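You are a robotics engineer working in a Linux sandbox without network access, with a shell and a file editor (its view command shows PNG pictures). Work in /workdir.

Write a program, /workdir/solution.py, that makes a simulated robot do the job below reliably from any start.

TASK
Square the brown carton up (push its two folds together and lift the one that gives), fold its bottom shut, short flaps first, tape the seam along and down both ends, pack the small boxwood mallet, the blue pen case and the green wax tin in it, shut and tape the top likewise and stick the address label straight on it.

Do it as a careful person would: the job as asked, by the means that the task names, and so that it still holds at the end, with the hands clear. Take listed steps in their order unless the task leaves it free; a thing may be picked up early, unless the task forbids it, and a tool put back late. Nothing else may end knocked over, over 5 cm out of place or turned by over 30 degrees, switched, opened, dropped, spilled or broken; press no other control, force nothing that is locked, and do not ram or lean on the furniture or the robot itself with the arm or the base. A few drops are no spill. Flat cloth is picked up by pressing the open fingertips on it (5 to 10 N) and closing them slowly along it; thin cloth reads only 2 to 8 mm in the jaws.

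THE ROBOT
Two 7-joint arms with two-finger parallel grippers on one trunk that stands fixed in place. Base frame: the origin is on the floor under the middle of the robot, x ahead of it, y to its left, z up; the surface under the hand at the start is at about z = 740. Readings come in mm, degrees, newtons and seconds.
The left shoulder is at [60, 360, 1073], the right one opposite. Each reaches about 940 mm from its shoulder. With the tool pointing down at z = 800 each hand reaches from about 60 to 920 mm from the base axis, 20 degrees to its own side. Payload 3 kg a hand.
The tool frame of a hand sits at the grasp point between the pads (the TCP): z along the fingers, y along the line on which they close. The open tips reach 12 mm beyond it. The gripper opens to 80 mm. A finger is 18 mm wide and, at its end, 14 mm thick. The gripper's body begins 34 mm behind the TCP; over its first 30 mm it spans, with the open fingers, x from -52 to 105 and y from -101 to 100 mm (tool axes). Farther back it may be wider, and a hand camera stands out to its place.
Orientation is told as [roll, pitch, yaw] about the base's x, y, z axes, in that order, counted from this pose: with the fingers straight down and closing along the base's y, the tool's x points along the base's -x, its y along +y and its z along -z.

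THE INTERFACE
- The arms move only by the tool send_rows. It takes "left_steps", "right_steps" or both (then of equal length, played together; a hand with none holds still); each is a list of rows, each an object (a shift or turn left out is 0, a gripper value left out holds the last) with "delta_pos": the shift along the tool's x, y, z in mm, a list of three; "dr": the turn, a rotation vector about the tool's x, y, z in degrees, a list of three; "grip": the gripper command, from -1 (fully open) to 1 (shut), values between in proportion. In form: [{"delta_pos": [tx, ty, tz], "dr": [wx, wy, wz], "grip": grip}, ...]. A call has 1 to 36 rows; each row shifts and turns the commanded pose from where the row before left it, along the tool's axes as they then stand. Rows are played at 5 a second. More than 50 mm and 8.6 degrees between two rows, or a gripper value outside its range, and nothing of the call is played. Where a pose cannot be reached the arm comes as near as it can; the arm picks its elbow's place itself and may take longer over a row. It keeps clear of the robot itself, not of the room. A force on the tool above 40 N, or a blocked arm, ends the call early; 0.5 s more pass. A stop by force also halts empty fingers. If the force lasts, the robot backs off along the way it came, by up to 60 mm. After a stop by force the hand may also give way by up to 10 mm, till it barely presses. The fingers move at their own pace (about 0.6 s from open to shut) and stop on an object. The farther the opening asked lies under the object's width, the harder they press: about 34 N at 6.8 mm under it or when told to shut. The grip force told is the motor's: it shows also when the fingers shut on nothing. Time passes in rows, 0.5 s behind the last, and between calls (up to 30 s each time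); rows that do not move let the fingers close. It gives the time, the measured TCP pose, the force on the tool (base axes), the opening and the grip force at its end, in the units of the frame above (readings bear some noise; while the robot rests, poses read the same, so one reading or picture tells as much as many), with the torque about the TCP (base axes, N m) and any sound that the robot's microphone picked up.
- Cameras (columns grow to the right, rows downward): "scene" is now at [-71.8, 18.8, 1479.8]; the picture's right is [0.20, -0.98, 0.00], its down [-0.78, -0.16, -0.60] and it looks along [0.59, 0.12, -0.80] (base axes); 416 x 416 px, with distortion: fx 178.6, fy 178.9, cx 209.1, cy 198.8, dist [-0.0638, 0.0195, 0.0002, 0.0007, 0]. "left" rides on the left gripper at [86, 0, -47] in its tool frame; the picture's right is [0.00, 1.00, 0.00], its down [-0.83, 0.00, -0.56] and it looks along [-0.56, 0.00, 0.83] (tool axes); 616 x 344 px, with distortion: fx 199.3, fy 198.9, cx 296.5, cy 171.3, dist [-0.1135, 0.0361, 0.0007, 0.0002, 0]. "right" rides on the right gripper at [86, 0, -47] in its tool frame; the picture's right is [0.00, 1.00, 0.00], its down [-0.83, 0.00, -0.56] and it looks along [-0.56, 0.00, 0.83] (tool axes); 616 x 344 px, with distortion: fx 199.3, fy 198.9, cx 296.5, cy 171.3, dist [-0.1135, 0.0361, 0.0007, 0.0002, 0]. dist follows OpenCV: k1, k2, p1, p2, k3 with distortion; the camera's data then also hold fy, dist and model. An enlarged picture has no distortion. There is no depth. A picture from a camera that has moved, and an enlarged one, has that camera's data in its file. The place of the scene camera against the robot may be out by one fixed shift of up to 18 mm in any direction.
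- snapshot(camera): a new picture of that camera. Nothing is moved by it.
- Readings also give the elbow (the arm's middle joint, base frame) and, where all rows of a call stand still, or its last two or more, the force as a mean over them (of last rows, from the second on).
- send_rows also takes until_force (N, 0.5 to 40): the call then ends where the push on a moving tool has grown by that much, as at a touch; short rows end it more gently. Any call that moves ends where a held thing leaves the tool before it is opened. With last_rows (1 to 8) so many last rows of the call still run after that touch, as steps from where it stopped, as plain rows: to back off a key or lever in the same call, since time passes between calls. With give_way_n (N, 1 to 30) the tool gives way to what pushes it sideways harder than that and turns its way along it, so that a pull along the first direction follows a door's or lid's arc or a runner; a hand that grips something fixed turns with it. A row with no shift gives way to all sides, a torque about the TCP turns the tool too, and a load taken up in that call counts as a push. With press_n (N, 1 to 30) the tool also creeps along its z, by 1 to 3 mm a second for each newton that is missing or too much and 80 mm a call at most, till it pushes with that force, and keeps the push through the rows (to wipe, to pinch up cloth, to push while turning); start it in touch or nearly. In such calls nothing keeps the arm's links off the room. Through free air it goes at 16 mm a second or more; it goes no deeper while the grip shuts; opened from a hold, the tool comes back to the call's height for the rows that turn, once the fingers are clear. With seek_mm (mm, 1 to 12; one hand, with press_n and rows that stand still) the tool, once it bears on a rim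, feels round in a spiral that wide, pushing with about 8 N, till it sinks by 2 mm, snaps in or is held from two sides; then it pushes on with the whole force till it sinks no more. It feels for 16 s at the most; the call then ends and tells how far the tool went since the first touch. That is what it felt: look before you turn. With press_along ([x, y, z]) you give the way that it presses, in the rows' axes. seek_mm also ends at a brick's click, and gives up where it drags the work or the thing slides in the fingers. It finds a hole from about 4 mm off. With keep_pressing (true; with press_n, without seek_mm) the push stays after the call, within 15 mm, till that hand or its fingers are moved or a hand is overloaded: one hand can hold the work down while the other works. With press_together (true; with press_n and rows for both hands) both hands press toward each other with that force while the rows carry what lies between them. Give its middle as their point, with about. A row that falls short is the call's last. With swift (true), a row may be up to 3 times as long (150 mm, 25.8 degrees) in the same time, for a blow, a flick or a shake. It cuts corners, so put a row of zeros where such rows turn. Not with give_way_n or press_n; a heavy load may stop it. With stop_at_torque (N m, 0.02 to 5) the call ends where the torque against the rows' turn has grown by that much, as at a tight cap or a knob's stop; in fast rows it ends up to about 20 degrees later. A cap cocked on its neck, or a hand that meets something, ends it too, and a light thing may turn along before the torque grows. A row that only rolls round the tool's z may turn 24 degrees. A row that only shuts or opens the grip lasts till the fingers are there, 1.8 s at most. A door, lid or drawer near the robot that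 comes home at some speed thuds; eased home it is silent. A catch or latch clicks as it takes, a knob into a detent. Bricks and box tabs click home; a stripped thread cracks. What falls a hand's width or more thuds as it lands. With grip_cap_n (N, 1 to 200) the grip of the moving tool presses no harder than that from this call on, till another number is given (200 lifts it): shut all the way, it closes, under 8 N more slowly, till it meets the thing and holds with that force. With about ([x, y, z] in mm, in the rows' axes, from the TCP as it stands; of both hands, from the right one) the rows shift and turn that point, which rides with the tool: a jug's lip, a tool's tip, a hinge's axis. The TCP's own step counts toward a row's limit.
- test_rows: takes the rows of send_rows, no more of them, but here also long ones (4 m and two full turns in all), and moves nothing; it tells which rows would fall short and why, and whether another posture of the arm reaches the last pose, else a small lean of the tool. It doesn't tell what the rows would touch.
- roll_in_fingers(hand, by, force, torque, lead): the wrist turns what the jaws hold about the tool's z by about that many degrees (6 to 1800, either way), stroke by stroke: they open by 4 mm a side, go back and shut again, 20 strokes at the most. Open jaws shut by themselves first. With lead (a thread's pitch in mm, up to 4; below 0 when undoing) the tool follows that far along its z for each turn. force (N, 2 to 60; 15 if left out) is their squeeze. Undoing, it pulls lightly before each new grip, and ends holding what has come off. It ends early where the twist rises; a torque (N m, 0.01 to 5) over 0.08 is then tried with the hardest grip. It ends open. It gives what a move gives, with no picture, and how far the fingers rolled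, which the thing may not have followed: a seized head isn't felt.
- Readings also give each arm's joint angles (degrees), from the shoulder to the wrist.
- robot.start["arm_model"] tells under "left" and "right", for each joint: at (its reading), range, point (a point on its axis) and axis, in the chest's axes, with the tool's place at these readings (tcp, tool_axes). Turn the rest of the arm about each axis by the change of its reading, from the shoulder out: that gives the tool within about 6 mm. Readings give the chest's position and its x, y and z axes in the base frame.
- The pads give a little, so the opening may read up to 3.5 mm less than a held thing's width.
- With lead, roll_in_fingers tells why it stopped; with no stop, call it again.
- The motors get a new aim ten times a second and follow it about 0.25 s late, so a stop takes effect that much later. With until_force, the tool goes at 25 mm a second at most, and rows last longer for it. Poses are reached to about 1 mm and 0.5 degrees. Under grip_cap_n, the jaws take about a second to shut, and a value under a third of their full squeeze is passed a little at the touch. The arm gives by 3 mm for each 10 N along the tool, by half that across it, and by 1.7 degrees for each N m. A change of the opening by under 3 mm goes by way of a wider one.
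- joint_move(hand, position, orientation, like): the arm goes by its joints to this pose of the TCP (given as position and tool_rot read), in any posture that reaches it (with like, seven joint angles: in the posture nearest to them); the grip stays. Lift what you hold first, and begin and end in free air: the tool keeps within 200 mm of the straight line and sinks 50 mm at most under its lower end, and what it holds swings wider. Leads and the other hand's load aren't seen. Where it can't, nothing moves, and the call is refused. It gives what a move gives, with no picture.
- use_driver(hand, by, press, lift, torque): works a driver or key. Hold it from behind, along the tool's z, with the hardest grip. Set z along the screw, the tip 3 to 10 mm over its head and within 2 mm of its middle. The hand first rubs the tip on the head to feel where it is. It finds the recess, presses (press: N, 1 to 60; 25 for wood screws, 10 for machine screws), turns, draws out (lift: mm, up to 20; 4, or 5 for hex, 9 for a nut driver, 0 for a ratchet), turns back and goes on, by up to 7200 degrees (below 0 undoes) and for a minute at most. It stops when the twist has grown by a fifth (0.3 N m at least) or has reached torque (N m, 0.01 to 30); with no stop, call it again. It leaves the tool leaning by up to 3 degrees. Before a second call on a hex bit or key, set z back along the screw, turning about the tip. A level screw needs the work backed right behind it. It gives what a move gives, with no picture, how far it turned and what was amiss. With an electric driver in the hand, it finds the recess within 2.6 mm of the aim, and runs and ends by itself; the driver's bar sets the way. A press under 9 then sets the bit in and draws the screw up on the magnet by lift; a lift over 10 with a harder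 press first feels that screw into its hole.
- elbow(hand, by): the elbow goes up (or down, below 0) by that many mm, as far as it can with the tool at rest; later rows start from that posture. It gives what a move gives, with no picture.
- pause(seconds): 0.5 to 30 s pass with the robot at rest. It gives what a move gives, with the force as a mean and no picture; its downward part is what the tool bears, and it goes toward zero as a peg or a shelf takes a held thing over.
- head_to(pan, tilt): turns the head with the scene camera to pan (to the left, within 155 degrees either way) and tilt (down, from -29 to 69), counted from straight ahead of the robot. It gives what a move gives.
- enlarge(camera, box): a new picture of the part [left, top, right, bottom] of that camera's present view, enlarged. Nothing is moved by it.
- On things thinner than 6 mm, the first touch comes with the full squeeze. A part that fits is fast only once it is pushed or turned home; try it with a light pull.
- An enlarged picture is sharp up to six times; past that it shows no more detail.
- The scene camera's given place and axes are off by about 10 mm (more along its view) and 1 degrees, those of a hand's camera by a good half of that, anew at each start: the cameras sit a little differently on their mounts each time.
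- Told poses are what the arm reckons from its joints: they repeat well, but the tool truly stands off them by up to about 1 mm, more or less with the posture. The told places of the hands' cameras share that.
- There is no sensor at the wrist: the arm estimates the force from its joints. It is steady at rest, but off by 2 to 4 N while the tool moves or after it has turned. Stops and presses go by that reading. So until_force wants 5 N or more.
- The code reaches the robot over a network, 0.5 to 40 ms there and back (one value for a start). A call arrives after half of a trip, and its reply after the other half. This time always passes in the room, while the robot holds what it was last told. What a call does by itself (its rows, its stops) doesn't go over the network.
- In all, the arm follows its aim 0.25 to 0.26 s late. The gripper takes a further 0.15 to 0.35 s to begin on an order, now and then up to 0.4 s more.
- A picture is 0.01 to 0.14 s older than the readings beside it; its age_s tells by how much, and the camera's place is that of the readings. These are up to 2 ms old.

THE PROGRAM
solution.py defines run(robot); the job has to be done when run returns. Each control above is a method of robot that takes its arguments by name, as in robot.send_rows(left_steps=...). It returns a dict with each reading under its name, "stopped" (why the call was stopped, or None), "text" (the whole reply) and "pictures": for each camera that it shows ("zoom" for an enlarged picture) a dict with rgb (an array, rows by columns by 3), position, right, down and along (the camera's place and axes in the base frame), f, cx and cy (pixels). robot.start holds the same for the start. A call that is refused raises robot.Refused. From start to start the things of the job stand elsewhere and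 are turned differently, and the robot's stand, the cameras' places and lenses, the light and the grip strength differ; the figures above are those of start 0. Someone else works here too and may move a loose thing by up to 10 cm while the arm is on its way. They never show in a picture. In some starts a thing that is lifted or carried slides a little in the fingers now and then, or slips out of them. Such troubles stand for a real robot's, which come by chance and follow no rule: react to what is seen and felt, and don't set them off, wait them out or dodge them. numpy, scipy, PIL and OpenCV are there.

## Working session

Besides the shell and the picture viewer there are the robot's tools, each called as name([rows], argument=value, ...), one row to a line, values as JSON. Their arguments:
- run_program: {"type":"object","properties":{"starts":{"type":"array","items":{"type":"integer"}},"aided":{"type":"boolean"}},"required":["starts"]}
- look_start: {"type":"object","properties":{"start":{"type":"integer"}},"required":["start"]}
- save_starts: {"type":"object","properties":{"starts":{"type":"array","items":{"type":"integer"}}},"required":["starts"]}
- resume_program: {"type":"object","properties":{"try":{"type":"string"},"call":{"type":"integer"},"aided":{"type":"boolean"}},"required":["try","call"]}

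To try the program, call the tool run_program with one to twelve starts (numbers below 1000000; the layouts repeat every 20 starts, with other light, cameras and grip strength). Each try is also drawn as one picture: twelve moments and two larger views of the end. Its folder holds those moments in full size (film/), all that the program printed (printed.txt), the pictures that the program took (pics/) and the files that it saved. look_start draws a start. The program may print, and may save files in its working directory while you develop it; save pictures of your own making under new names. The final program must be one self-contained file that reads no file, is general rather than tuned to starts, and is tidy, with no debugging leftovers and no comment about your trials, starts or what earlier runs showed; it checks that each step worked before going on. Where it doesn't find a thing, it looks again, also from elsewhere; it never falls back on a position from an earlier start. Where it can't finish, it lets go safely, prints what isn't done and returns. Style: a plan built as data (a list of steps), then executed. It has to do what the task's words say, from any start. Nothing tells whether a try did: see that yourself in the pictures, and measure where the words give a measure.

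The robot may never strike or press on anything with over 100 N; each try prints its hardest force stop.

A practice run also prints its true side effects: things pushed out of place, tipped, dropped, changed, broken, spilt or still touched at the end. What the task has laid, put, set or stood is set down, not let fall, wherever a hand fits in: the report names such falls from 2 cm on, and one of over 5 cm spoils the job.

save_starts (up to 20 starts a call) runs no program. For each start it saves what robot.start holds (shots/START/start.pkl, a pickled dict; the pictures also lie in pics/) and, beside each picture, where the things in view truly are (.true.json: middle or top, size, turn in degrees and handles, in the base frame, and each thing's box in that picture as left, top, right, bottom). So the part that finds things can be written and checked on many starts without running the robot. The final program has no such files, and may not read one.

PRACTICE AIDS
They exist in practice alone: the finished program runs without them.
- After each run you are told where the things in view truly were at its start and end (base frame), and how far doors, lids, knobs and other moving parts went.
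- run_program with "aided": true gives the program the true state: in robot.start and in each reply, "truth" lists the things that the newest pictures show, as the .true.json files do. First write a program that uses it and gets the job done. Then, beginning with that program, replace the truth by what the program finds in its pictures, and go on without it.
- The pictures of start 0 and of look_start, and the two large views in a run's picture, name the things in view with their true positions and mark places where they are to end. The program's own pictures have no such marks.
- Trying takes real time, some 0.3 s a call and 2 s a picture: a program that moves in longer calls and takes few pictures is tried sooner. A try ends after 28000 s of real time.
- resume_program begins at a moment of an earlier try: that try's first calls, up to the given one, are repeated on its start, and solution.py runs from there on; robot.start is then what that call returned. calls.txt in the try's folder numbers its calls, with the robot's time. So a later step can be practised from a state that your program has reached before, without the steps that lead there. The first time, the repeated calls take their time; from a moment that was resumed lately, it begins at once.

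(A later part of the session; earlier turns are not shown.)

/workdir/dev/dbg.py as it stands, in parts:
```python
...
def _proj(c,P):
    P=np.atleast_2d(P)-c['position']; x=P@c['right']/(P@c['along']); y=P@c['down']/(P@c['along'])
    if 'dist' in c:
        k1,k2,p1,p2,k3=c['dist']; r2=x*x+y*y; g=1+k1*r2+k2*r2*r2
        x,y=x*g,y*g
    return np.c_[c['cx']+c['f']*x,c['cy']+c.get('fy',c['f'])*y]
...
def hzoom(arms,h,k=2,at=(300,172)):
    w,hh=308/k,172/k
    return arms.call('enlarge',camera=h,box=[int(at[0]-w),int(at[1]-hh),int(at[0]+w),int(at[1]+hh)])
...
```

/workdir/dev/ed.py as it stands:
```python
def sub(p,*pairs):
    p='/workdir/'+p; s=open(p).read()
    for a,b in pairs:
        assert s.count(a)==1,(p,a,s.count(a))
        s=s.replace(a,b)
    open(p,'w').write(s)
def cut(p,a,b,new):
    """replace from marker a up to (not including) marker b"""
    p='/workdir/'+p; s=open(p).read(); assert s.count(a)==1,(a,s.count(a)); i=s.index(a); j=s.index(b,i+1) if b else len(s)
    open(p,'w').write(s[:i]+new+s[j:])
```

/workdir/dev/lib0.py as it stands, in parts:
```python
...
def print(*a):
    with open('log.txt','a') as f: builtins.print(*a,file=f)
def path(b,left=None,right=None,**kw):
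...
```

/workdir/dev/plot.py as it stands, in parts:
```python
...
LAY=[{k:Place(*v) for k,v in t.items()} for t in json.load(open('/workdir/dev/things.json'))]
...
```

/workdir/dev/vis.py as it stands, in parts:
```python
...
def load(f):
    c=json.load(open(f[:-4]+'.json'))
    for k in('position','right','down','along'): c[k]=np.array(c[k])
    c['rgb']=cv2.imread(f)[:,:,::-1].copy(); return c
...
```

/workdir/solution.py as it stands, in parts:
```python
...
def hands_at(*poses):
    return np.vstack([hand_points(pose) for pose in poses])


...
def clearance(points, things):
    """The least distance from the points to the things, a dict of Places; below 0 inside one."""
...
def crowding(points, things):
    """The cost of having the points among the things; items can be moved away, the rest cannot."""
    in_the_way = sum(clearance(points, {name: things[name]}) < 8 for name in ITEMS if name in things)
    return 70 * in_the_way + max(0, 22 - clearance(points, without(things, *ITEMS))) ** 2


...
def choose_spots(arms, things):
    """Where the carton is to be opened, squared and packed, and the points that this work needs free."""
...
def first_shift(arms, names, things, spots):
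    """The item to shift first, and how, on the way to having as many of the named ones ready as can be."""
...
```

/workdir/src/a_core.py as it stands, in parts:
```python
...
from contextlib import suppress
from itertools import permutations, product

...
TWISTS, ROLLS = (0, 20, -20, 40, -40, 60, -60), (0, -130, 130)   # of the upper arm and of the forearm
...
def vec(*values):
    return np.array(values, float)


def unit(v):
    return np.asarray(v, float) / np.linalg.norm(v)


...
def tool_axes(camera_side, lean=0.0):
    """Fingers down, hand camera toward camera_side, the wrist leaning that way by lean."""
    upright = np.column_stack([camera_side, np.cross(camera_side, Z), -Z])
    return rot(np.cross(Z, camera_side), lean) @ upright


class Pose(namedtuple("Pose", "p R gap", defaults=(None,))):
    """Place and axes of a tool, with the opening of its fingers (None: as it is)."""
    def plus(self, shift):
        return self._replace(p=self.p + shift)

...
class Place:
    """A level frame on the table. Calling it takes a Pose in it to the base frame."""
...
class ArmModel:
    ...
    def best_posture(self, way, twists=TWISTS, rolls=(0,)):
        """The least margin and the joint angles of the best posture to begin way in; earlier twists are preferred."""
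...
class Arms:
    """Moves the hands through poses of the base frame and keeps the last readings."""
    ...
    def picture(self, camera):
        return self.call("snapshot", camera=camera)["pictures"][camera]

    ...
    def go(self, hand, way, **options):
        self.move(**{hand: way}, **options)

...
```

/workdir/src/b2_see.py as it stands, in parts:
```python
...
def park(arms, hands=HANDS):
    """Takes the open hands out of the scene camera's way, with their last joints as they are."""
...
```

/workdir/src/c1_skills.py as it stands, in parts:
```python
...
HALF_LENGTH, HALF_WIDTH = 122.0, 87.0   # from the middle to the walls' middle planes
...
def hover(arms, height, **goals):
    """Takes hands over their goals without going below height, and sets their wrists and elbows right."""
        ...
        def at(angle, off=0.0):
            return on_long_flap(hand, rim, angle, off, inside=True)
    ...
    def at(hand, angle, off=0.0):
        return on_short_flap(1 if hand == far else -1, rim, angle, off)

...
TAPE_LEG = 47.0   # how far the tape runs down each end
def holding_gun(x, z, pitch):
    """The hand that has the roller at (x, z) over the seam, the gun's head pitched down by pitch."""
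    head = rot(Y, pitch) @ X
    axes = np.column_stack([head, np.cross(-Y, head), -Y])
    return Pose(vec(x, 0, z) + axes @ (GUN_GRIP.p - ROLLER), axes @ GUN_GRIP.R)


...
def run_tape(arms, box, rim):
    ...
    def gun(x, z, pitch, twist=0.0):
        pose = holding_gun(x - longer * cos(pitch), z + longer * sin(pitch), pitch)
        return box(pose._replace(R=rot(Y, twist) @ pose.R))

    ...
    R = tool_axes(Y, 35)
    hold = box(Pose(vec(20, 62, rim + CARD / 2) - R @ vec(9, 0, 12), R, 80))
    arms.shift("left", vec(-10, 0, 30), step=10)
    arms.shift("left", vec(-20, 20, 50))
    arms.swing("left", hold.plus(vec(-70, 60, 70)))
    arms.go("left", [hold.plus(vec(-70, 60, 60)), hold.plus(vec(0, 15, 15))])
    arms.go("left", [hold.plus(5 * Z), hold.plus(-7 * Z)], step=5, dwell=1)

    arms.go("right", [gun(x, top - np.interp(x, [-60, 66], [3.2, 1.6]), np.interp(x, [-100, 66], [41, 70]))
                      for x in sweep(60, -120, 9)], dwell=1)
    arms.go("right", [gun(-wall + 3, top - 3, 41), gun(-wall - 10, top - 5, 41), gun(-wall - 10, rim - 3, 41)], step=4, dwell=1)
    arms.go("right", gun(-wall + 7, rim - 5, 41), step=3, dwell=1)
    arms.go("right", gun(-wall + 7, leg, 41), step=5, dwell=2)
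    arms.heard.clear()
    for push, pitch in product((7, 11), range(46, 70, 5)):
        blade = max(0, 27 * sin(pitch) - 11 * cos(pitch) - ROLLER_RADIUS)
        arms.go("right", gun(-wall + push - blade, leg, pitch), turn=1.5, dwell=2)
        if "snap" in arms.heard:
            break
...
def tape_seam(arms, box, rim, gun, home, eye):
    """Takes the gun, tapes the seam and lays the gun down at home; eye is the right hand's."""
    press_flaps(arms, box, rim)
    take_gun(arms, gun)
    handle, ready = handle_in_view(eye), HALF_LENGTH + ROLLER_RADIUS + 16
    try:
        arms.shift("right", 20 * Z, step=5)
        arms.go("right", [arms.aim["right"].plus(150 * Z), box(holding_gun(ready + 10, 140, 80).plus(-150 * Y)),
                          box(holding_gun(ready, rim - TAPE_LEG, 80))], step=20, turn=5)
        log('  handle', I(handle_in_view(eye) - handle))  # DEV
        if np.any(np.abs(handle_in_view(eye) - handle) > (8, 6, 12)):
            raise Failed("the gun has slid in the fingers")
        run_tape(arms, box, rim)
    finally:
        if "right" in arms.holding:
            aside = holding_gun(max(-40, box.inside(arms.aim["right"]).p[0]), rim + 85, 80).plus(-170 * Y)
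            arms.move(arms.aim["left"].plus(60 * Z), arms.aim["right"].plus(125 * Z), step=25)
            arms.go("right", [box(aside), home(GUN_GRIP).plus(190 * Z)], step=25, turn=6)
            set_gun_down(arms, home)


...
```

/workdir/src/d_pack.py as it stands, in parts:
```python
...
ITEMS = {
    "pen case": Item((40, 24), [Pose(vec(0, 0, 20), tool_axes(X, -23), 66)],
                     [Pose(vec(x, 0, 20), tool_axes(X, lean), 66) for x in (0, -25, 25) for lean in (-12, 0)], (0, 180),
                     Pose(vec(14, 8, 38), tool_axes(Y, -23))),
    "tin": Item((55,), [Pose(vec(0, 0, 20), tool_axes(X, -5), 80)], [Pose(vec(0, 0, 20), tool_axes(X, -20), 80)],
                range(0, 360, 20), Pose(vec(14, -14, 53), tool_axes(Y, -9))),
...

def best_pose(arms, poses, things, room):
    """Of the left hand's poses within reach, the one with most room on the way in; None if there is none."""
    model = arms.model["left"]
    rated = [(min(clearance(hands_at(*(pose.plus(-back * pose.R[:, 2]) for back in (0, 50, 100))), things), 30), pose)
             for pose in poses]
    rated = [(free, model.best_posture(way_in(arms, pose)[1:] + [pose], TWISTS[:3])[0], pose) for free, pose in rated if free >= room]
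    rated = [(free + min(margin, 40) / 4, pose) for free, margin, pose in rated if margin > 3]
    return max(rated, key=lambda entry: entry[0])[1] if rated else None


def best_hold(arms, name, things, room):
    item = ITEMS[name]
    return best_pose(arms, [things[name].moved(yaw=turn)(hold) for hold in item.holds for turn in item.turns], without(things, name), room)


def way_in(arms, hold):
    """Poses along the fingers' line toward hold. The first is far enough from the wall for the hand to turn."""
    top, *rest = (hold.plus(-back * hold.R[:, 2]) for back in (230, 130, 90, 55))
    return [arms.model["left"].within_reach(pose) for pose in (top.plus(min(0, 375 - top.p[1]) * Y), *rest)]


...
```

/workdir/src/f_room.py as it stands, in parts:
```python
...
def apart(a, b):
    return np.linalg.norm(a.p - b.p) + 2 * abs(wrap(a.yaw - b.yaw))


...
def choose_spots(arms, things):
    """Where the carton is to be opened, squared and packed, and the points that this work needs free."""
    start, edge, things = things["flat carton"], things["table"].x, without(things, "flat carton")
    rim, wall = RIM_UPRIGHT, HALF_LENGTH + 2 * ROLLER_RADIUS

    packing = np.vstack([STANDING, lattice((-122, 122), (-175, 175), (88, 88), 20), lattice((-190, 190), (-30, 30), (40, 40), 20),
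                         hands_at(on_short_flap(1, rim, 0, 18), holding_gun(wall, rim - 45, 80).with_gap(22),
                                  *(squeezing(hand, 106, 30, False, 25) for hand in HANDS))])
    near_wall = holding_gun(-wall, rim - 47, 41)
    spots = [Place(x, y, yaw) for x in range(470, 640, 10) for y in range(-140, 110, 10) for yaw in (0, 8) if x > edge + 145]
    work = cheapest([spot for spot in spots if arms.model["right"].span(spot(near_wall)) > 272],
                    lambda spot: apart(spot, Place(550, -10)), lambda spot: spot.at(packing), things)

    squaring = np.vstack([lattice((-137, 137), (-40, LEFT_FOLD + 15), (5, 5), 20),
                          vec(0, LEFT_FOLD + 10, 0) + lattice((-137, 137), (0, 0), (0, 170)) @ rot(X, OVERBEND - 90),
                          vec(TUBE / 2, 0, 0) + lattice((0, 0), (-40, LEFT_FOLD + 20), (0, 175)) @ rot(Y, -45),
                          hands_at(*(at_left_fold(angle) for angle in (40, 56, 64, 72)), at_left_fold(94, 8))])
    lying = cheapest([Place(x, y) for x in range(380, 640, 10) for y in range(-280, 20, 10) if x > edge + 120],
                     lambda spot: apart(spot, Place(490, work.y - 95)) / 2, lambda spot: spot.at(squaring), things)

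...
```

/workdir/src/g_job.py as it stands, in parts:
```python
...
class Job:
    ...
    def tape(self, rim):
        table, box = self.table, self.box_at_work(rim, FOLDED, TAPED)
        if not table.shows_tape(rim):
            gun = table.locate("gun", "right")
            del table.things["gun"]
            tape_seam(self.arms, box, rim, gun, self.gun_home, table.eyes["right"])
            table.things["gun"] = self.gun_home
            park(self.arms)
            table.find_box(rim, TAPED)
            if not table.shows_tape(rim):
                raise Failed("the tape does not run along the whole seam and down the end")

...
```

View /workdir/view/a.png

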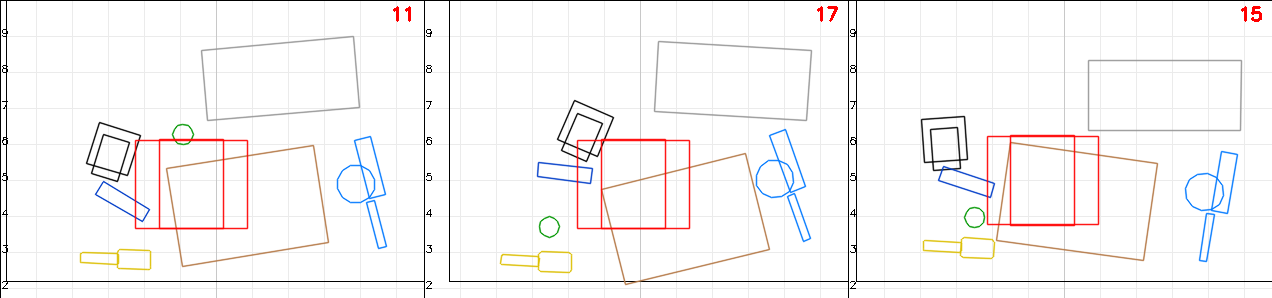

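```bash
cd /workdir; python3 - <<'E'
import sys; sys.path.insert(0,'dev')
from ed import *
sub('src/c1_skills.py',('[-100, 66], [41, 70]','[-100, 66], [52, 70]'),('[-60, 66], [3.2, 1.6]','[-60, 66], [2.6, 1.6]'),
('[gun(-wall + 3, top - 3, 41), gun(-wall - 10, top - 5, 41), gun(-wall - 10, rim - 3, 41)], step=4','[gun(-wall + 3, top - 3, 52), gun(-wall - 10, top - 5, 51), gun(-wall - 10, rim - 3, 48)], step=4'))
sub('src/f_room.py',('holding_gun(-wall, rim - 47, 41)','holding_gun(-HALF_LENGTH - 7, rim, 41)'),('> 272','> 262'))
E
sed -i 's/| cut -c1/| stdbuf -oL cut -c1/' dev/dry; W=330 ONLY=tape timeout 500 dev/dry 11 17 15 19 18 8 7 2
```

```text
11 (340,-80,10) (420,-110,0) (470,50,8) 225s | makroo/set_down lHfeeder=4@5
17 (340,-70,10) (400,-170,0) (510,-20,8) 216s | tapbot/run_tape rJ4=2@26 | taptop/tape_seam rleaflet=10@7 rHleaflet=4@7
15 (420,-50,-10) (400,-90,0) (500,60,0) 223s | taptop/tape_seam rHleaflet=-4@7 rleaflet=12@7
19 (450,-150,-20) (470,-200,0) (510,-30,8) 176s | tapbot/run_tape rJ4=1@26
18 (450,-60,-20) (490,-110,0) (540,-10,0) 191s
8 (360,-10,0) (400,-120,0) (470,50,0) 222s
7 (410,-20,-10) (450,-100,0) (500,0,8) 209s | tapbot/run_tape rJ4=2@26
2 (350,10,0) (450,-120,0) (490,30,0) 214s
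```

```bash
cd /workdir; python3 - <<'E'
import sys; sys.path.insert(0,'dev')
from ed import *
sub('src/c1_skills.py',('''box(holding_gun(ready + 10, 140, 80).plus(-150 * Y)),
                          box(holding_gun(ready, rim - TAPE_LEG, 80))]''','''box(holding_gun(ready + 5, 160, 80).plus(-150 * Y)),
                          *(box(holding_gun(ready, z, 80)) for z in (150, rim - TAPE_LEG))]'''))
sub('src/f_room.py',('> 262','> 264 + 1.3 * spot.yaw'),('holding_gun(wall, rim - 45, 80)','holding_gun(wall + 4, rim - TAPE_LEG, 80)'))
E
W=400 timeout 570 dev/dry 11 17 15 19 8 7 0 2
```

```text
(no output)
```

```bash
cd /workdir; pkill -f dry.py; python3 - <<'E'
import sys; sys.path.insert(0,'dev')
from ed import *
sub('src/a_core.py',('from itertools','from functools import cache\nfrom itertools'))
cut('src/d_pack.py','def best_pose','def best_hold','''@cache
def margin_on_way_in(arms, point, axes):
    pose = Pose(vec(*point), np.reshape(axes, (3, 3)))
    return arms.model["left"].best_posture(way_in(arms, pose)[1:] + [pose], TWISTS[:3])[0]


def best_pose(arms, poses, things, room):
    """Of the left hand's poses within reach, the one with most room on the way in; None if there is none."""
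    rated = [(min(clearance(hands_at(*(pose.plus(-back * pose.R[:, 2]) for back in (0, 50, 100))), things), 30), pose)
             for pose in poses]
    rated = [(free, margin_on_way_in(arms, tuple(pose.p), tuple(pose.R.flat)), pose) for free, pose in rated if free >= room]
    rated = [(free + min(margin, 40) / 4, pose) for free, margin, pose in rated if margin > 3]
    return max(rated, key=lambda entry: entry[0])[1] if rated else None


''')
E
dev/mk; cat > /tmp/sp.py <<'E'
import sys,pickle,time; sys.path[:0]=['/workdir','/workdir/dev']
from plot import *
import solution as so
class R: start=pickle.load(open('shots/0/start.pkl','rb'))
arms=Arms(R); ps=plan_shift
def p(a,n,t,s,r):
    t0=time.time(); x=ps(a,n,t,s,r); print(' ',n,r,x and (x[0].__name__,x[2]),round(time.time()-t0),flush=True); return x
so.plan_shift=p
for i in map(int,sys.argv[1:]):
    s=choose_spots(arms,dict(LAY[i])); print(i,*s[:3],[(n,LAY[i][n]) for n in ITEMS],flush=True); first_shift(arms,ITEMS,LAY[i],s)
E
OMP_NUM_THREADS=1 timeout 400 python3 /tmp/sp.py 11 & OMP_NUM_THREADS=1 timeout 400 python3 /tmp/sp.py 17 15 19 8 7 > /tmp/o2; wait; cat /tmp/o2
```

```text
11 (340,-80,10) (420,-110,0) (470,70,8) [('pen case', (441,261,60)), ('tin', (627,93,0)), ('mallet', (282,281,88))]
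  mallet 16 None 67
  mallet 9 None 43
  tin 16 ('carry', (787,234,0)) 3
  pen case 16 ('carry', (395,380,60)) 4
  mallet 16 None 32
  mallet 9 None 30
  pen case 16 ('carry', (395,380,60)) 3
  tin 16 ('carry', (787,234,0)) 2
  tin 16 ('carry', (787,234,0)) 2
  mallet 16 None 37
  mallet 9 None 50
  pen case 16 ('carry', (395,380,60)) 3
  tin 16 ('carry', (787,234,0)) 2
  pen case 16 ('carry', (395,380,60)) 4
  mallet 16 None 14
  mallet 9 None 16
  pen case 16 ('carry', (395,380,60)) 3
  mallet 16 None 12
  mallet 9 None 14
  tin 16 ('carry', (787,234,0)) 2
  pen case 16 ('carry', (395,380,60)) 3
  tin 16 ('carry', (787,234,0)) 2
  mallet 16 None 10
  mallet 9 None 14
17 (340,-70,10) (400,-170,0) (520,-20,8) [('pen case', (522,210,83)), ('tin', (371,254,0)), ('mallet', (275,290,88))]
  mallet 16 ('carry', (320,388,73)) 3
  pen case 16 ('drag', (530,270,83)) 1
15 (420,-50,-10) (400,-90,0) (490,60,0) [('pen case', (496,271,72)), ('tin', (397,249,-0)), ('mallet', (315,294,87))]
  mallet 16 ('carry', (296,315,87)) 1
  tin 16 ('carry', (417,329,-0)) 2
  pen case 16 ('carry', (471,448,102)) 2
19 (450,-150,-20) (470,-200,0) (550,-60,0) [('pen case', (600,282,-88)), ('tin', (507,263,-0)), ('mallet', (387,268,95))]
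8 (360,-10,0) (400,-120,0) (470,60,0) [('pen case', (470,288,-85)), ('tin', (397,316,-0)), ('mallet', (288,272,79))]
  mallet 16 ('carry', (298,433,109)) 7
  pen case 16 ('drag', (483,369,-70)) 1
7 (410,-20,-10) (450,-100,0) (500,30,8) [('pen case', (566,340,-82)), ('tin', (541,202,-0)), ('mallet', (348,285,93))]
  mallet 16 ('carry', (344,365,93)) 1
  tin 16 ('carry', (501,282,-0)) 2
```

```bash
cd /workdir; cat > /tmp/sp2.py <<'E'
import sys,pickle,time; sys.path[:0]=['/workdir','/workdir/dev']
from plot import *
import solution as so
class R: start=pickle.load(open('shots/0/start.pkl','rb'))
arms=Arms(R)
def ch(options,cost,points,things):
    o=sorted([(cost(p)+crowding(points(p),things),str(p),[round(clearance(points(p),{n:things[n]})) for n in('leaflet','feeder','gun')]) for p in options])
    best={}
    for c,p,k in o: best.setdefault(p.split(',')[1],f'{c:.0f}{p}{k}'.replace(' ',''))
    print(*list(best.values())[:8]); raise Failed
so.cheapest=ch
for i in (11,15,8,7,2,17,19):
    print(i,end=': ')
    with suppress(Failed): choose_spots(arms,dict(LAY[i]))
E
python3 /tmp/sp2.py
```

```text
11: 229(470,70,8)[23,12,138] 270(470,50,0)[16,12,119] 276(470,60,0)[16,12,129] 278(490,80,0)[14,12,149] 292(480,90,0)[23,12,159] 322(470,100,8)[21,12,168] 348(480,40,0)[8,12,109] 621(500,30,8)[0,12,100]
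15: 92(490,60,0)[26,24,131] 100(490,70,0)[26,24,141] 111(500,50,0)[16,24,121] 165(500,80,0)[16,14,151] 212(500,90,0)[16,12,161] 236(470,100,0)[34,12,171] 312(510,40,0)[6,24,112] 701(490,30,0)[-3,24,101]
8: 128(470,60,0)[17,22,71] 133(470,50,0)[16,31,63] 186(470,70,0)[18,13,74] 212(500,90,0)[14,12,97] 220(470,80,0)[19,12,84] 221(500,100,0)[15,12,107] 367(480,40,0)[5,35,55] 427(490,30,0)[3,38,53]
7: 87(500,30,8)[26,19,40] 94(490,40,8)[34,27,49] 100(470,50,0)[50,27,58] 106(470,60,0)[50,26,67] 113(470,70,0)[57,27,71] 145(510,10,0)[19,12,40] 148(520,0,8)[13,12,40] 150(510,20,0)[19,12,40]
2: 172(490,30,0)[16,12,40] 178(490,40,0)[16,12,40] 178(500,50,0)[12,12,43] 181(510,60,0)[14,12,53] 189(510,70,0)[14,12,55] 198(510,80,0)[13,12,64] 208(510,90,0)[13,12,71] 217(510,100,0)[12,12,76]
17: 442(520,-20,8)[2,7,55] 473(530,-10,0)[1,3,55] 615(520,0,0)[4,-2,64] 753(530,-30,8)[-5,12,49] 792(530,-40,8)[-5,12,40] 909(510,10,0)[15,-7,71] 962(530,-50,8)[-8,12,40] 1259(500,20,0)[25,-13,75]
19: 150(550,-60,0)[25,12,40] 153(540,-140,8)[29,20,31] 160(550,-70,0)[24,12,40] 161(530,-50,8)[44,12,49] 170(550,-80,0)[24,12,40] 181(560,-90,0)[16,12,40] 191(560,-100,0)[16,12,40] 200(560,-110,0)[16,12,40]
```

```bash
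cd /workdir; python3 - <<'E'
import sys; sys.path.insert(0,'dev')
from ed import *
sub('src/f_room.py',('lambda spot: apart(spot, Place(550, -10)), lambda','lambda spot: apart(spot, Place(550, -10)) + 4 * max(0, spot.y - 30), lambda'))
E
(W=400 timeout 560 dev/dry 11 17 15 19 8 7 0 2 12 13 14 16 > /tmp/o3; cat /tmp/o3)
```

```text
11 (340,-80,10) (420,-110,0) (470,50,0) 766s | makroo/set_down lHfeeder=4@5 | pacpencas/take lHfeeder=4@4 | pacpencas/lay_in flapshand=4@8 | pactin/lay_in flapshand=4@9 | pacmal/lay_in flapshand=3@9
17 (340,-70,10) (400,-170,0) (520,-20,8) 739s | pacpencas/lay_in flapshand=4@8 | pactin/lay_in flapshand=4@9 | pacmal/lay_in flapshand=3@9 | taptop/tape_seam rleaflet=9@7 rHleaflet=2@7
15 (420,-50,-10) (400,-90,0) (500,50,0) 746s | pacpencas/lay_in flapshand=4@8 | pactin/lay_in flapshand=4@9 | pacmal/lay_in flapshand=3@9 | taptop/tape_seam rleaflet=12@7
19 (450,-150,-20) (470,-200,0) (550,-60,0) 697s | tapbot/run_tape rJ4=3@26 | pacpencas/lay_in flapshand=4@8 | pactin/lay_in flapshand=4@9 | pacmal/lay_in flapshand=3@9
8 (360,-10,0) (400,-120,0) (470,50,0) 750s | pacpencas/lay_in flapshand=4@8 | pactin/lay_in flapshand=4@9 | pacmal/lay_in flapshand=3@9
7 (410,-20,-10) (450,-100,0) (500,20,8) 730s | pacpencas/lay_in flapshand=4@8 | pactin/lay_in flapshand=4@9 | pacmal/lay_in flapshand=3@9
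0 (450,-70,20) (470,-150,0) (530,-20,0) 722s | pacpencas/lay_in flapshand=4@8 | pactin/lay_in flapshand=4@9 | pacmal/lay_in flapshand=3@9
2 (350,10,0) (450,-120,0) (490,30,0) 749s | squcarup/slide_flat gap=14@11 | pacpencas/lay_in flapshand=4@8 | pactin/lay_in flapshand=4@9 | pacmal/lay_in flapshand=3@9
12 (450,-40,-20) (490,-150,0) (550,-10,0) 746s | pacpencas/lay_in flapshand=4@8 | pactin/lay_in flapshand=4@9 | pacmal/lay_in flapshand=3@9
13 (450,-70,20) (470,-160,0) (530,-20,0) 727s | pacpencas/lay_in flapshand=4@8 | pactin/lay_in flapshand=4@9 | pacmal/lay_in flapshand=3@9
14 (550,-100,-20) (550,-140,0) (570,-10,0) 743s | pacpencas/lay_in flapshand=4@8 | pactin/lay_in flapshand=4@9 | pacmal/lay_in flapshand=3@9
16 (450,-130,-20) (450,-160,0) (540,-30,0) 736s | pacpencas/lay_in flapshand=4@8 | pactin/lay_in flapshand=4@9 | pacmal/lay_in flapshand=3@9
```

```bash
cd /workdir; python3 - <<'E'
import sys; sys.path.insert(0,'dev')
from ed import *
sub('src/g_job.py',('''            table.things["gun"] = self.gun_home
            park(self.arms)
''','''            table.things["gun"] = self.gun_home
            park(self.arms)
            far_look(self.arms, box, rim)  # DEV
'''))
E
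cat >> dev/dbg.py <<'E'
def far_look(arms,box,rim):
    p=box(Pose(vec(150,45,rim+110),tool_axes(unit((1,-.7,0)),0),80)); hover(arms,300,right=p); arms.go('right',p,dwell=2)
    c=arms.picture('right'); x,y=_proj(c,box.at((124,0,rim-30)))[0]; x=np.clip(x,104,512); y=np.clip(y,58,286)
    cv2.imwrite(f'far_{rim:.0f}.png',hzoom(arms,'right',3,(x,y))['pictures']['zoom']['rgb'][...,::-1]); park(arms)
E
: > /tmp/e.py; dev/mk /tmp/e.py; cp -r src dev/bak_6
```

```text
(no output)
```

run_program(starts=[3,4,6,9,10,11,15,17,19,12], aided=true)

```text
start 3: the program ran to its end; ended at 855 s after 440 calls; force stops 2, the hardest at 40 N; side effects: none; picture: runs/078_start3/film.png
truly, at the start (base frame, mm): brown carton middle [399.0, 3.0, 742.0], turned -65.0 degrees; small boxwood mallet middle [374.0, 316.0, 765.0], turned 25.0 degrees; brown carton inside top [359.0, -16.0, 828.0], turned -65.0 degrees; blue pen case middle [525.0, 264.0, 752.0], turned 113.0 degrees; green wax tin middle [652.0, 94.0, 752.0], turned -110.0 degrees; address label middle [645.0, 288.0, 815.0], turned -107.0 degrees; label feeder middle [670.0, 280.0, 777.0], turned -107.0 degrees; brown carton left wall middle [385.0, 35.0, 749.0], turned to 2.0 degrees (shut 90.0, open 0.0); brown carton back wall middle [470.0, -151.0, 752.0], turned to 178.0 degrees (shut 90.0, open 0.0); brown carton left bottom flap middle [303.0, -2.0, 749.0], turned to 0.0 degrees (shut 90.0, open 0.0); brown carton front bottom flap middle [314.0, -36.0, 742.0], turned to 0.0 degrees (shut 90.0, open 0.0); brown carton back bottom flap middle [384.0, -190.0, 752.0], turned to 0.0 degrees (shut 90.0, open 0.0); brown carton left top flap middle [466.0, 72.0, 749.0], turned to 0.0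 degrees (shut 90.0, open 0.0); brown carton front top flap middle [484.0, 42.0, 742.0], turned to 0.0 degrees (shut 90.0, open 0.0); brown carton back top flap middle [555.0, -112.0, 752.0], turned to 0.0 degrees (shut 90.0, open 0.0)
truly, at the end (base frame, mm): brown carton middle [548.0, 78.0, 876.0], turned 179.0 degrees; small boxwood mallet middle [374.0, 316.0, 765.0], turned 25.0 degrees; brown carton inside top [546.0, -9.0, 921.0], turned 179.0 degrees; blue pen case middle [481.0, 348.0, 752.0], turned 90.0 degrees; green wax tin middle [553.0, 394.0, 752.0], turned -110.0 degrees; address label middle [645.0, 288.0, 815.0], turned -107.0 degrees; brown carton back wall middle [545.0, -96.0, 876.0], turned to 90.1 degrees (shut 90.0, open 0.0); brown carton back bottom flap middle [545.0, -53.0, 927.0], turned to 90.2 degrees (shut 90.0, open 0.0); blue tape gun middle [555.0, -399.0, 769.0], turned 20.0 degrees; brown carton front bottom flap middle [547.0, 35.0, 927.0], turned to 90.2 degrees (shut 90.0, open 0.0); brown carton right bottom flap middle [468.0, -7.0, 923.0], turned to 90.0 degrees (shut 90.0, open 0.0); brown carton right wall middle [424.0, -7.0, 876.0], turned to 89.9 degrees (shut 90.0, open 0.0); label feeder middle [670.0, 280.0, 777.0], turned -107.0 degrees; brown carton back top flap middle [545.0, -95.0, 783.0], turned to 1.6 degrees (shut 90.0, open 0.0)
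truly, parts that move: brown carton left wall turns from 90 (shut) to 0 (open) degrees: 2 at the start, 2 to 135 on the way, 89.9 at the end; brown carton back wall turns from 90 (shut) to 0 (open) degrees: 178 at the start, 45 to 178 on the way, 90.1 at the end; brown carton left bottom flap turns from 90 (shut) to 0 (open) degrees: 0 at the start, 0 to 106.4 on the way, 90 at the end; brown carton front bottom flap turns from 90 (shut) to 0 (open) degrees: 0 at the start, -49.7 to 90.3 on the way, 90.2 at the end; brown carton back bottom flap turns from 90 (shut) to 0 (open) degrees: 0 at the start, -49.5 to 90.3 on the way, 90.2 at the end; brown carton left top flap turns from 90 (shut) to 0 (open) degrees: 0 at the start, 0 to 0 on the way, 0 at the end; brown carton front top flap turns from 90 (shut) to 0 (open) degrees: 0 at the start, 0 to 2.6 on the way, 0.6 at the end; brown carton back top flap turns from 90 (shut) to 0 (open) degrees: 0 at the start, -0.4 to 2.6 on the way, 1.6 at the end
Trouble in 'make room': stopped in row 12 (left hand): the force on the tool passed its limit at 40 N (the readings are from after the stop); the commanded pose is now the measured one
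Trouble in 'make room': stopped in row 10 (left hand): the force on the tool passed its limit at 40 N (the readings are from after the stop); the commanded pose is now the measured one
Trouble in 'tape the bottom': the gun has slid in the fingers
Trouble in 'tape the bottom': the gun has slid in the fingers
Trouble in 'tape the bottom': the gun has slid in the fingers
Trouble in 'tape the bottom': the tape does not run along the whole seam and down the end

start 4: the program ran to its end; ended at 1057 s after 538 calls; force stops 0; side effects: none; picture: runs/078_start4/film.png
truly, at the start (base frame, mm): small boxwood mallet middle [491.0, 283.0, 765.0], turned -1.0 degrees; brown carton inside top [580.0, -44.0, 828.0], turned -84.0 degrees; blue pen case middle [682.0, 275.0, 752.0], turned -80.0 degrees; green wax tin middle [583.0, 259.0, 752.0], turned 130.0 degrees; address label middle [775.0, 293.0, 815.0], turned -102.0 degrees; brown carton left bottom flap middle [531.0, -14.0, 749.0], turned to 0.0 degrees (shut 90.0, open 0.0); brown carton front bottom flap middle [531.0, -50.0, 742.0], turned to 0.0 degrees (shut 90.0, open 0.0); brown carton left wall middle [620.0, -5.0, 749.0], turned to 2.0 degrees (shut 90.0, open 0.0); brown carton back bottom flap middle [549.0, -219.0, 752.0], turned to 0.0 degrees (shut 90.0, open 0.0); brown carton back wall middle [642.0, -209.0, 752.0], turned to 178.0 degrees (shut 90.0, open 0.0); brown carton left top flap middle [710.0, 5.0, 749.0], turned to 0.0 degrees (shut 90.0, open 0.0); brown carton back top flap middle [735.0, -199.0, 752.0], turned to 0.0 degrees (shut 90.0, open 0.0); label feeder middle [801.0, 287.0, 777.0], turned -102.0 degrees
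truly, at the end (base frame, mm): brown carton middle [567.0, 85.0, 876.0], turned -180.0 degrees; small boxwood mallet middle [491.0, 283.0, 765.0], turned -1.0 degrees; brown carton inside top [567.0, -1.0, 921.0], turned -180.0 degrees; blue pen case middle [629.0, 350.0, 752.0], turned -50.0 degrees; green wax tin middle [583.0, 259.0, 752.0], turned 130.0 degrees; address label middle [775.0, 293.0, 815.0], turned -102.0 degrees; brown carton back wall middle [566.0, -88.0, 876.0], turned to 90.4 degrees (shut 90.0, open 0.0); brown carton back bottom flap middle [566.0, -45.0, 927.0], turned to 90.1 degrees (shut 90.0, open 0.0); brown carton front bottom flap middle [567.0, 42.0, 927.0], turned to 90.2 degrees (shut 90.0, open 0.0); brown carton right bottom flap middle [488.0, -2.0, 923.0], turned to 90.0 degrees (shut 90.0, open 0.0); brown carton right wall middle [445.0, -2.0, 876.0], turned to 89.6 degrees (shut 90.0, open 0.0)
truly, parts that move: brown carton left bottom flap turns from 90 (shut) to 0 (open) degrees: 0 at the start, 0 to 107.4 on the way, 90 at the end; brown carton front bottom flap turns from 90 (shut) to 0 (open) degrees: 0 at the start, -49.8 to 90.3 on the way, 90.2 at the end; brown carton left wall turns from 90 (shut) to 0 (open) degrees: 2 at the start, 2 to 135 on the way, 89.6 at the end; brown carton back bottom flap turns from 90 (shut) to 0 (open) degrees: 0 at the start, -49.6 to 90.3 on the way, 90.1 at the end; brown carton back wall turns from 90 (shut) to 0 (open) degrees: 178 at the start, 45 to 178 on the way, 90.4 at the end; brown carton left top flap turns from 90 (shut) to 0 (open) degrees: 0 at the start, 0 to 0 on the way, 0 at the end; brown carton back top flap turns from 90 (shut) to 0 (open) degrees: 0 at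 the start, -0.4 to 3.8 on the way, 0.8 at the end; brown carton front top flap turns from 90 (shut) to 0 (open) degrees: 0 at the start, -0.7 to 3.3 on the way, 1.6 at the end
Trouble in 'make room': the fingers meet nothing
Trouble in 'tape the bottom': the tape does not run along the whole seam and down the end
Trouble in 'tape the bottom': the tape does not run along the whole seam and down the end
Trouble in 'tape the bottom': the tape does not run along the whole seam and down the end
Trouble in 'tape the bottom': the tape does not run along the whole seam and down the end
Trouble in 'tape the bottom': the tape does not run along the whole seam and down the end

start 6: the program ran to its end; ended at 991 s after 512 calls; force stops 2, the hardest at 44 N; side effects: none; picture: runs/078_start6/film.png
truly, at the start (base frame, mm): brown carton middle [533.0, -31.0, 742.0], turned -25.0 degrees; small boxwood mallet middle [385.0, 246.0, 765.0], turned 5.0 degrees; brown carton inside top [514.0, -72.0, 828.0], turned -25.0 degrees; blue pen case middle [628.0, 242.0, 752.0], turned -80.0 degrees; green wax tin middle [520.0, 198.0, 752.0], turned -81.0 degrees; address label middle [738.0, 172.0, 815.0], turned -108.0 degrees; brown carton left top flap middle [539.0, 65.0, 749.0], turned to 0.0 degrees (shut 90.0, open 0.0); brown carton front top flap middle [573.0, 54.0, 742.0], turned to 0.0 degrees (shut 90.0, open 0.0); label feeder middle [763.0, 164.0, 777.0], turned -108.0 degrees; brown carton left bottom flap middle [463.0, -98.0, 749.0], turned to 0.0 degrees (shut 90.0, open 0.0); brown carton front bottom flap middle [493.0, -116.0, 742.0], turned to 0.0 degrees (shut 90.0, open 0.0); brown carton back bottom flap middle [647.0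, -188.0, 752.0], turned to 0.0 degrees (shut 90.0, open 0.0); brown carton left wall middle [501.0, -16.0, 749.0], turned to 2.0 degrees (shut 90.0, open 0.0); brown carton back wall middle [687.0, -103.0, 752.0], turned to 178.0 degrees (shut 90.0, open 0.0); brown carton back top flap middle [727.0, -18.0, 752.0], turned to 0.0 degrees (shut 90.0, open 0.0); blue tape gun middle [611.0, -395.0, 769.0], turned 7.0 degrees
truly, at the end (base frame, mm): brown carton middle [536.0, 74.0, 876.0], turned -173.0 degrees; small boxwood mallet middle [373.0, 255.0, 765.0], turned 1.0 degrees; brown carton inside top [547.0, -12.0, 921.0], turned -173.0 degrees; blue pen case middle [641.0, 285.0, 752.0], turned -80.0 degrees; green wax tin middle [539.0, 239.0, 752.0], turned -81.0 degrees; address label middle [738.0, 172.0, 815.0], turned -108.0 degrees; brown carton back bottom flap middle [552.0, -56.0, 927.0], turned to 90.1 degrees (shut 90.0, open 0.0); brown carton back wall middle [557.0, -99.0, 876.0], turned to 90.2 degrees (shut 90.0, open 0.0); brown carton right bottom flap middle [468.0, -22.0, 923.0], turned to 89.9 degrees (shut 90.0, open 0.0); brown carton front bottom flap middle [541.0, 31.0, 927.0], turned to 90.2 degrees (shut 90.0, open 0.0); brown carton right wall middle [426.0, -28.0, 876.0], turned to 89.8 degrees (shut 90.0, open 0.0); blue tape gun middle [613.0, -395.0, 769.0], turned 7.0 degrees; brown carton back top flap middle [557.0, -98.0, 783.0], turned to 1.3 degrees (shut 90.0, open 0.0); brown carton left bottom flap middle [625.0, -3.0, 923.0], turned to 89.9 degrees (shut 90.0, open 0.0)
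truly, parts that move: brown carton left top flap turns from 90 (shut) to 0 (open) degrees: 0 at the start, 0 to 0.3 on the way, 0.1 at the end; brown carton front top flap turns from 90 (shut) to 0 (open) degrees: 0 at the start, -1.6 to 1.8 on the way, -0 at the end; brown carton left bottom flap turns from 90 (shut) to 0 (open) degrees: 0 at the start, 0 to 104.9 on the way, 89.9 at the end; brown carton front bottom flap turns from 90 (shut) to 0 (open) degrees: 0 at the start, -49.7 to 90.3 on the way, 90.2 at the end; brown carton back bottom flap turns from 90 (shut) to 0 (open) degrees: 0 at the start, -49.5 to 90.3 on the way, 90.1 at the end; brown carton left wall turns from 90 (shut) to 0 (open) degrees: 2 at the start, 2 to 135 on the way, 89.8 at the end; brown carton back wall turns from 90 (shut) to 0 (open) degrees: 178 at the start, 45 to 178 on the way, 90.2 at the end; brown carton back top flap turns from 90 (shut) to 0 (open) degrees: 0 at the start, -0.4 to 3.2 on the way, 1.3 at the end
Trouble in 'square the carton up': stopped in row 20 (right hand): the force on the tool passed its limit at 44 N (the readings are from after the stop); the commanded pose is now the measured one
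Trouble in 'square the carton up': stopped in row 22 (right hand): the force on the tool passed its limit at 42 N (the readings are from after the stop); the commanded pose is now the measured one
Trouble in 'tape the bottom': the tape does not run along the whole seam and down the end
Trouble in 'tape the bottom': the gun has slid in the fingers
Trouble in 'tape the bottom': the tape does not run along the whole seam and down the end
Trouble in 'tape the bottom': the tape does not run along the whole seam and down the end

start 9: the program ran to its end; ended at 342 s after 208 calls; force stops 2, the hardest at 40 N; side effects: none; picture: runs/078_start9/film.png
truly, at the start (base frame, mm): brown carton middle [556.0, -30.0, 742.0], turned -75.0 degrees; small boxwood mallet middle [493.0, 267.0, 765.0], turned 9.0 degrees; brown carton inside top [513.0, -42.0, 828.0], turned -75.0 degrees; blue pen case middle [651.0, 303.0, 752.0], turned -86.0 degrees; green wax tin middle [608.0, 169.0, 752.0], turned 84.0 degrees; address label middle [751.0, 279.0, 815.0], turned -61.0 degrees; brown carton left bottom flap middle [460.0, -20.0, 749.0], turned to 0.0 degrees (shut 90.0, open 0.0); brown carton front bottom flap middle [465.0, -55.0, 742.0], turned to 0.0 degrees (shut 90.0, open 0.0); brown carton left wall middle [547.0, 4.0, 749.0], turned to 2.0 degrees (shut 90.0, open 0.0); brown carton back bottom flap middle [510.0, -219.0, 752.0], turned to 0.0 degrees (shut 90.0, open 0.0); brown carton back wall middle [600.0, -194.0, 752.0], turned to 178.0 degrees (shut 90.0, open 0.0); brown carton left top flap middle [633.0, 27.0, 749.0], turned to 0.0 degrees (shut 90.0, open 0.0); brown carton front top flap middle [646.0, -6.0, 742.0],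 turned to 0.0 degrees (shut 90.0, open 0.0); brown carton back top flap middle [691.0, -170.0, 752.0], turned to 0.0 degrees (shut 90.0, open 0.0)
truly, at the end (base frame, mm): brown carton middle [549.0, -33.0, 742.0], turned -91.0 degrees; small boxwood mallet middle [493.0, 267.0, 765.0], turned 9.0 degrees; blue pen case middle [682.0, 429.0, 752.0], turned -85.0 degrees; green wax tin middle [588.0, 391.0, 752.0], turned 84.0 degrees; address label middle [751.0, 279.0, 815.0], turned -61.0 degrees; brown carton back bottom flap middle [456.0, -19.0, 915.0], turned to 0.0 degrees (shut 90.0, open 0.0); brown carton back wall middle [549.0, -20.0, 915.0], turned to 85.9 degrees (shut 90.0, open 0.0); brown carton left bottom flap middle [461.0, 96.0, 828.0], turned to 0.0 degrees (shut 90.0, open 0.0); brown carton right bottom flap middle [458.0, -147.0, 828.0], turned to -0.0 degrees (shut 90.0, open 0.0); brown carton front bottom flap middle [455.0, -32.0, 742.0], turned to 0.1 degrees (shut 90.0, open 0.0); brown carton left wall middle [551.0, 96.0, 828.0], turned to 94.1 degrees (shut 90.0, open 0.0); brown carton right wall middle [548.0, -148.0, 829.0], turned to 94.1 degrees (shut 90.0, open 0.0); brown carton back top flap middle [643.0, -21.0, 915.0], turned to 0.0 degrees (shut 90.0, open 0.0); brown carton left top flap middle [641.0, 95.0, 828.0], turned to 0.0 degrees (shut 90.0, open 0.0); brown carton right top flap middle [638.0, -149.0, 828.0], turned to 0.2 degrees (shut 90.0, open 0.0)
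truly, parts that move: brown carton left bottom flap turns from 90 (shut) to 0 (open) degrees: 0 at the start, 0 to 0 on the way, 0 at the end; brown carton front bottom flap turns from 90 (shut) to 0 (open) degrees: 0 at the start, 0 to 0.1 on the way, 0.1 at the end; brown carton left wall turns from 90 (shut) to 0 (open) degrees: 2 at the start, 2 to 135 on the way, 94.1 at the end; brown carton back bottom flap turns from 90 (shut) to 0 (open) degrees: 0 at the start, 0 to 0 on the way, 0 at the end; brown carton back wall turns from 90 (shut) to 0 (open) degrees: 178 at the start, 45 to 178 on the way, 85.9 at the end; brown carton left top flap turns from 90 (shut) to 0 (open) degrees: 0 at the start, 0 to 0 on the way, 0 at the end; brown carton front top flap turns from 90 (shut) to 0 (open) degrees: 0 at the start, 0 to 0.1 on the way, 0.1 at the end; brown carton back top flap turns from 90 (shut) to 0 (open) degrees: 0 at the start, 0 to 0 on the way, 0 at the end
Trouble in 'make room': stopped in row 5 (left hand): the force on the tool passed its limit at 40 N (the readings are from after the stop); the commanded pose is now the measured one
Trouble in 'make room': stopped in row 18 (left hand): the force on the tool passed its limit at 40 N (the readings are from after the stop); the commanded pose is now the measured one
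Trouble in 'stand the carton on its top': it is no longer where it was seen
Trouble in 'stand the carton on its top': it is no longer where it was seen
Trouble in 'stand the carton on its top': it is no longer where it was seen
Trouble in 'stand the carton on its top': it is no longer where it was seen

start 10: the program ran to its end; ended at 428 s after 204 calls; force stops 2, the hardest at 47 N; side effects: none; picture: runs/078_start10/film.png
truly, at the start (base frame, mm): small boxwood mallet middle [481.0, 267.0, 765.0], turned 6.0 degrees; brown carton inside top [564.0, 3.0, 828.0], turned -108.0 degrees; blue pen case middle [679.0, 175.0, 752.0], turned -178.0 degrees; green wax tin middle [629.0, 290.0, 752.0], turned 8.0 degrees; address label middle [831.0, 202.0, 815.0], turned -117.0 degrees; brown carton back wall middle [554.0, -172.0, 752.0], turned to 178.0 degrees (shut 90.0, open 0.0); brown carton back bottom flap middle [465.0, -143.0, 752.0], turned to 0.0 degrees (shut 90.0, open 0.0); brown carton back top flap middle [643.0, -201.0, 752.0], turned to 0.0 degrees (shut 90.0, open 0.0); brown carton front bottom flap middle [518.0, 19.0, 742.0], turned to 0.0 degrees (shut 90.0, open 0.0); brown carton left wall middle [618.0, 23.0, 749.0], turned to 2.0 degrees (shut 90.0, open 0.0); brown carton front top flap middle [696.0, -40.0, 742.0], turned to 0.0 degrees (shut 90.0, open 0.0); brown carton left bottom flap middle [532.0, 51.0, 749.0], turned to 0.0 degrees (shut 90.0, open 0.0); brown carton left top flap middle [703.0, -5.0, 749.0], turned to 0.0 degrees (shut 90.0, open 0.0); blue tape gun middle [660.0, -397.0, 769.0], turned 22.0 degrees
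truly, at the end (base frame, mm): brown carton middle [556.0, -33.0, 742.0], turned -90.0 degrees; small boxwood mallet middle [577.0, 381.0, 765.0], turned 51.0 degrees; blue pen case middle [719.0, 350.0, 752.0], turned 155.0 degrees; green wax tin middle [628.0, 340.0, 752.0], turned 9.0 degrees; address label middle [831.0, 202.0, 815.0], turned -117.0 degrees; brown carton back bottom flap middle [462.0, -21.0, 915.0], turned to 0.4 degrees (shut 90.0, open 0.0); brown carton back wall middle [556.0, -21.0, 915.0], turned to 85.9 degrees (shut 90.0, open 0.0); brown carton left bottom flap middle [466.0, 94.0, 828.0], turned to 1.2 degrees (shut 90.0, open 0.0); brown carton right bottom flap middle [466.0, -149.0, 828.0], turned to -0.0 degrees (shut 90.0, open 0.0); brown carton front bottom flap middle [462.0, -33.0, 742.0], turned to 0.2 degrees (shut 90.0, open 0.0); brown carton left wall middle [556.0, 95.0, 828.0], turned to 94.1 degrees (shut 90.0, open 0.0); brown carton right wall middle [555.0, -149.0, 829.0], turned to 94.1 degrees (shut 90.0, open 0.0); brown carton back top flap middle [650.0, -21.0, 915.0], turned to 0.4 degrees (shut 90.0, open 0.0); brown carton left top flap middle [646.0, 94.0, 828.0], turned to 0.0 degrees (shut 90.0, open 0.0); brown carton right top flap middle [645.0, -149.0, 828.0], turned to 0.5 degrees (shut 90.0, open 0.0); brown carton front top flap middle [650.0, -34.0, 742.0], turned to 0.2 degrees (shut 90.0, open 0.0)
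truly, parts that move: brown carton back wall turns from 90 (shut) to 0 (open) degrees: 178 at the start, 45 to 178 on the way, 85.9 at the end; brown carton back bottom flap turns from 90 (shut) to 0 (open) degrees: 0 at the start, 0 to 0.5 on the way, 0.4 at the end; brown carton back top flap turns from 90 (shut) to 0 (open) degrees: 0 at the start, 0 to 0.4 on the way, 0.4 at the end; brown carton front bottom flap turns from 90 (shut) to 0 (open) degrees: 0 at the start, 0 to 1.2 on the way, 0.2 at the end; brown carton left wall turns from 90 (shut) to 0 (open) degrees: 2 at the start, 2 to 135 on the way, 94.1 at the end; brown carton front top flap turns from 90 (shut) to 0 (open) degrees: 0 at the start, 0 to 0.6 on the way, 0.2 at the end; brown carton left bottom flap turns from 90 (shut) to 0 (open) degrees: 0 at the start, 0 to 2 on the way, 1.2 at the end; brown carton left top flap turns from 90 (shut) to 0 (open) degrees: 0 at the start, 0 to 0.1 on the way, 0 at the end
Trouble in 'square the carton up': stopped in row 21 (right hand): the force on the tool passed its limit at 47 N (the readings are from after the stop); the commanded pose is now the measured one
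Trouble in 'square the carton up': stopped in row 7 (left hand): the force on the tool passed its limit at 40 N (the readings are from after the stop); the commanded pose is now the measured one
Trouble in 'square the carton up': the carton does not stay square
Trouble in 'square the carton up': the carton does not stay square
Trouble in 'stand the carton on its top': it is no longer where it was seen
Trouble in 'stand the carton on its top': it is no longer where it was seen

start 11: the program ran to its end; ended at 733 s after 391 calls; force stops 3, the hardest at 56 N; side effects: none; picture: runs/078_start11/film.png
truly, at the start (base frame, mm): brown carton middle [417.0, -1.0, 742.0], turned -81.0 degrees; small boxwood mallet middle [282.0, 280.0, 765.0], turned -1.0 degrees; brown carton inside top [373.0, -8.0, 828.0], turned -81.0 degrees; blue pen case middle [441.0, 261.0, 752.0], turned -120.0 degrees; green wax tin middle [628.0, 94.0, 752.0], turned 176.0 degrees; address label middle [563.0, 295.0, 815.0], turned -108.0 degrees; leaflet middle [782.0, -177.0, 873.0], turned -85.0 degrees; brown carton back top flap middle [536.0, -155.0, 752.0], turned to 0.0 degrees (shut 90.0, open 0.0); brown carton front top flap middle [510.0, 13.0, 742.0], turned to 0.0 degrees (shut 90.0, open 0.0); brown carton left top flap middle [501.0, 47.0, 749.0], turned to 0.0 degrees (shut 90.0, open 0.0); label feeder middle [587.0, 287.0, 777.0], turned -108.0 degrees; brown carton back wall middle [443.0, -169.0, 752.0], turned to 178.0 degrees (shut 90.0, open 0.0); brown carton left wall middle [412.0, 33.0, 749.0], turned to 2.0 degrees (shut 90.0, open 0.0); brown carton back bottom flap middle [350.0, -184.0, 752.0], turned to 0.0 degrees (shut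 90.0, open 0.0); brown carton front bottom flap middle [325.0, -16.0, 742.0], turned to 0.0 degrees (shut 90.0, open 0.0); brown carton left bottom flap middle [323.0, 20.0, 749.0], turned to 0.0 degrees (shut 90.0, open 0.0)
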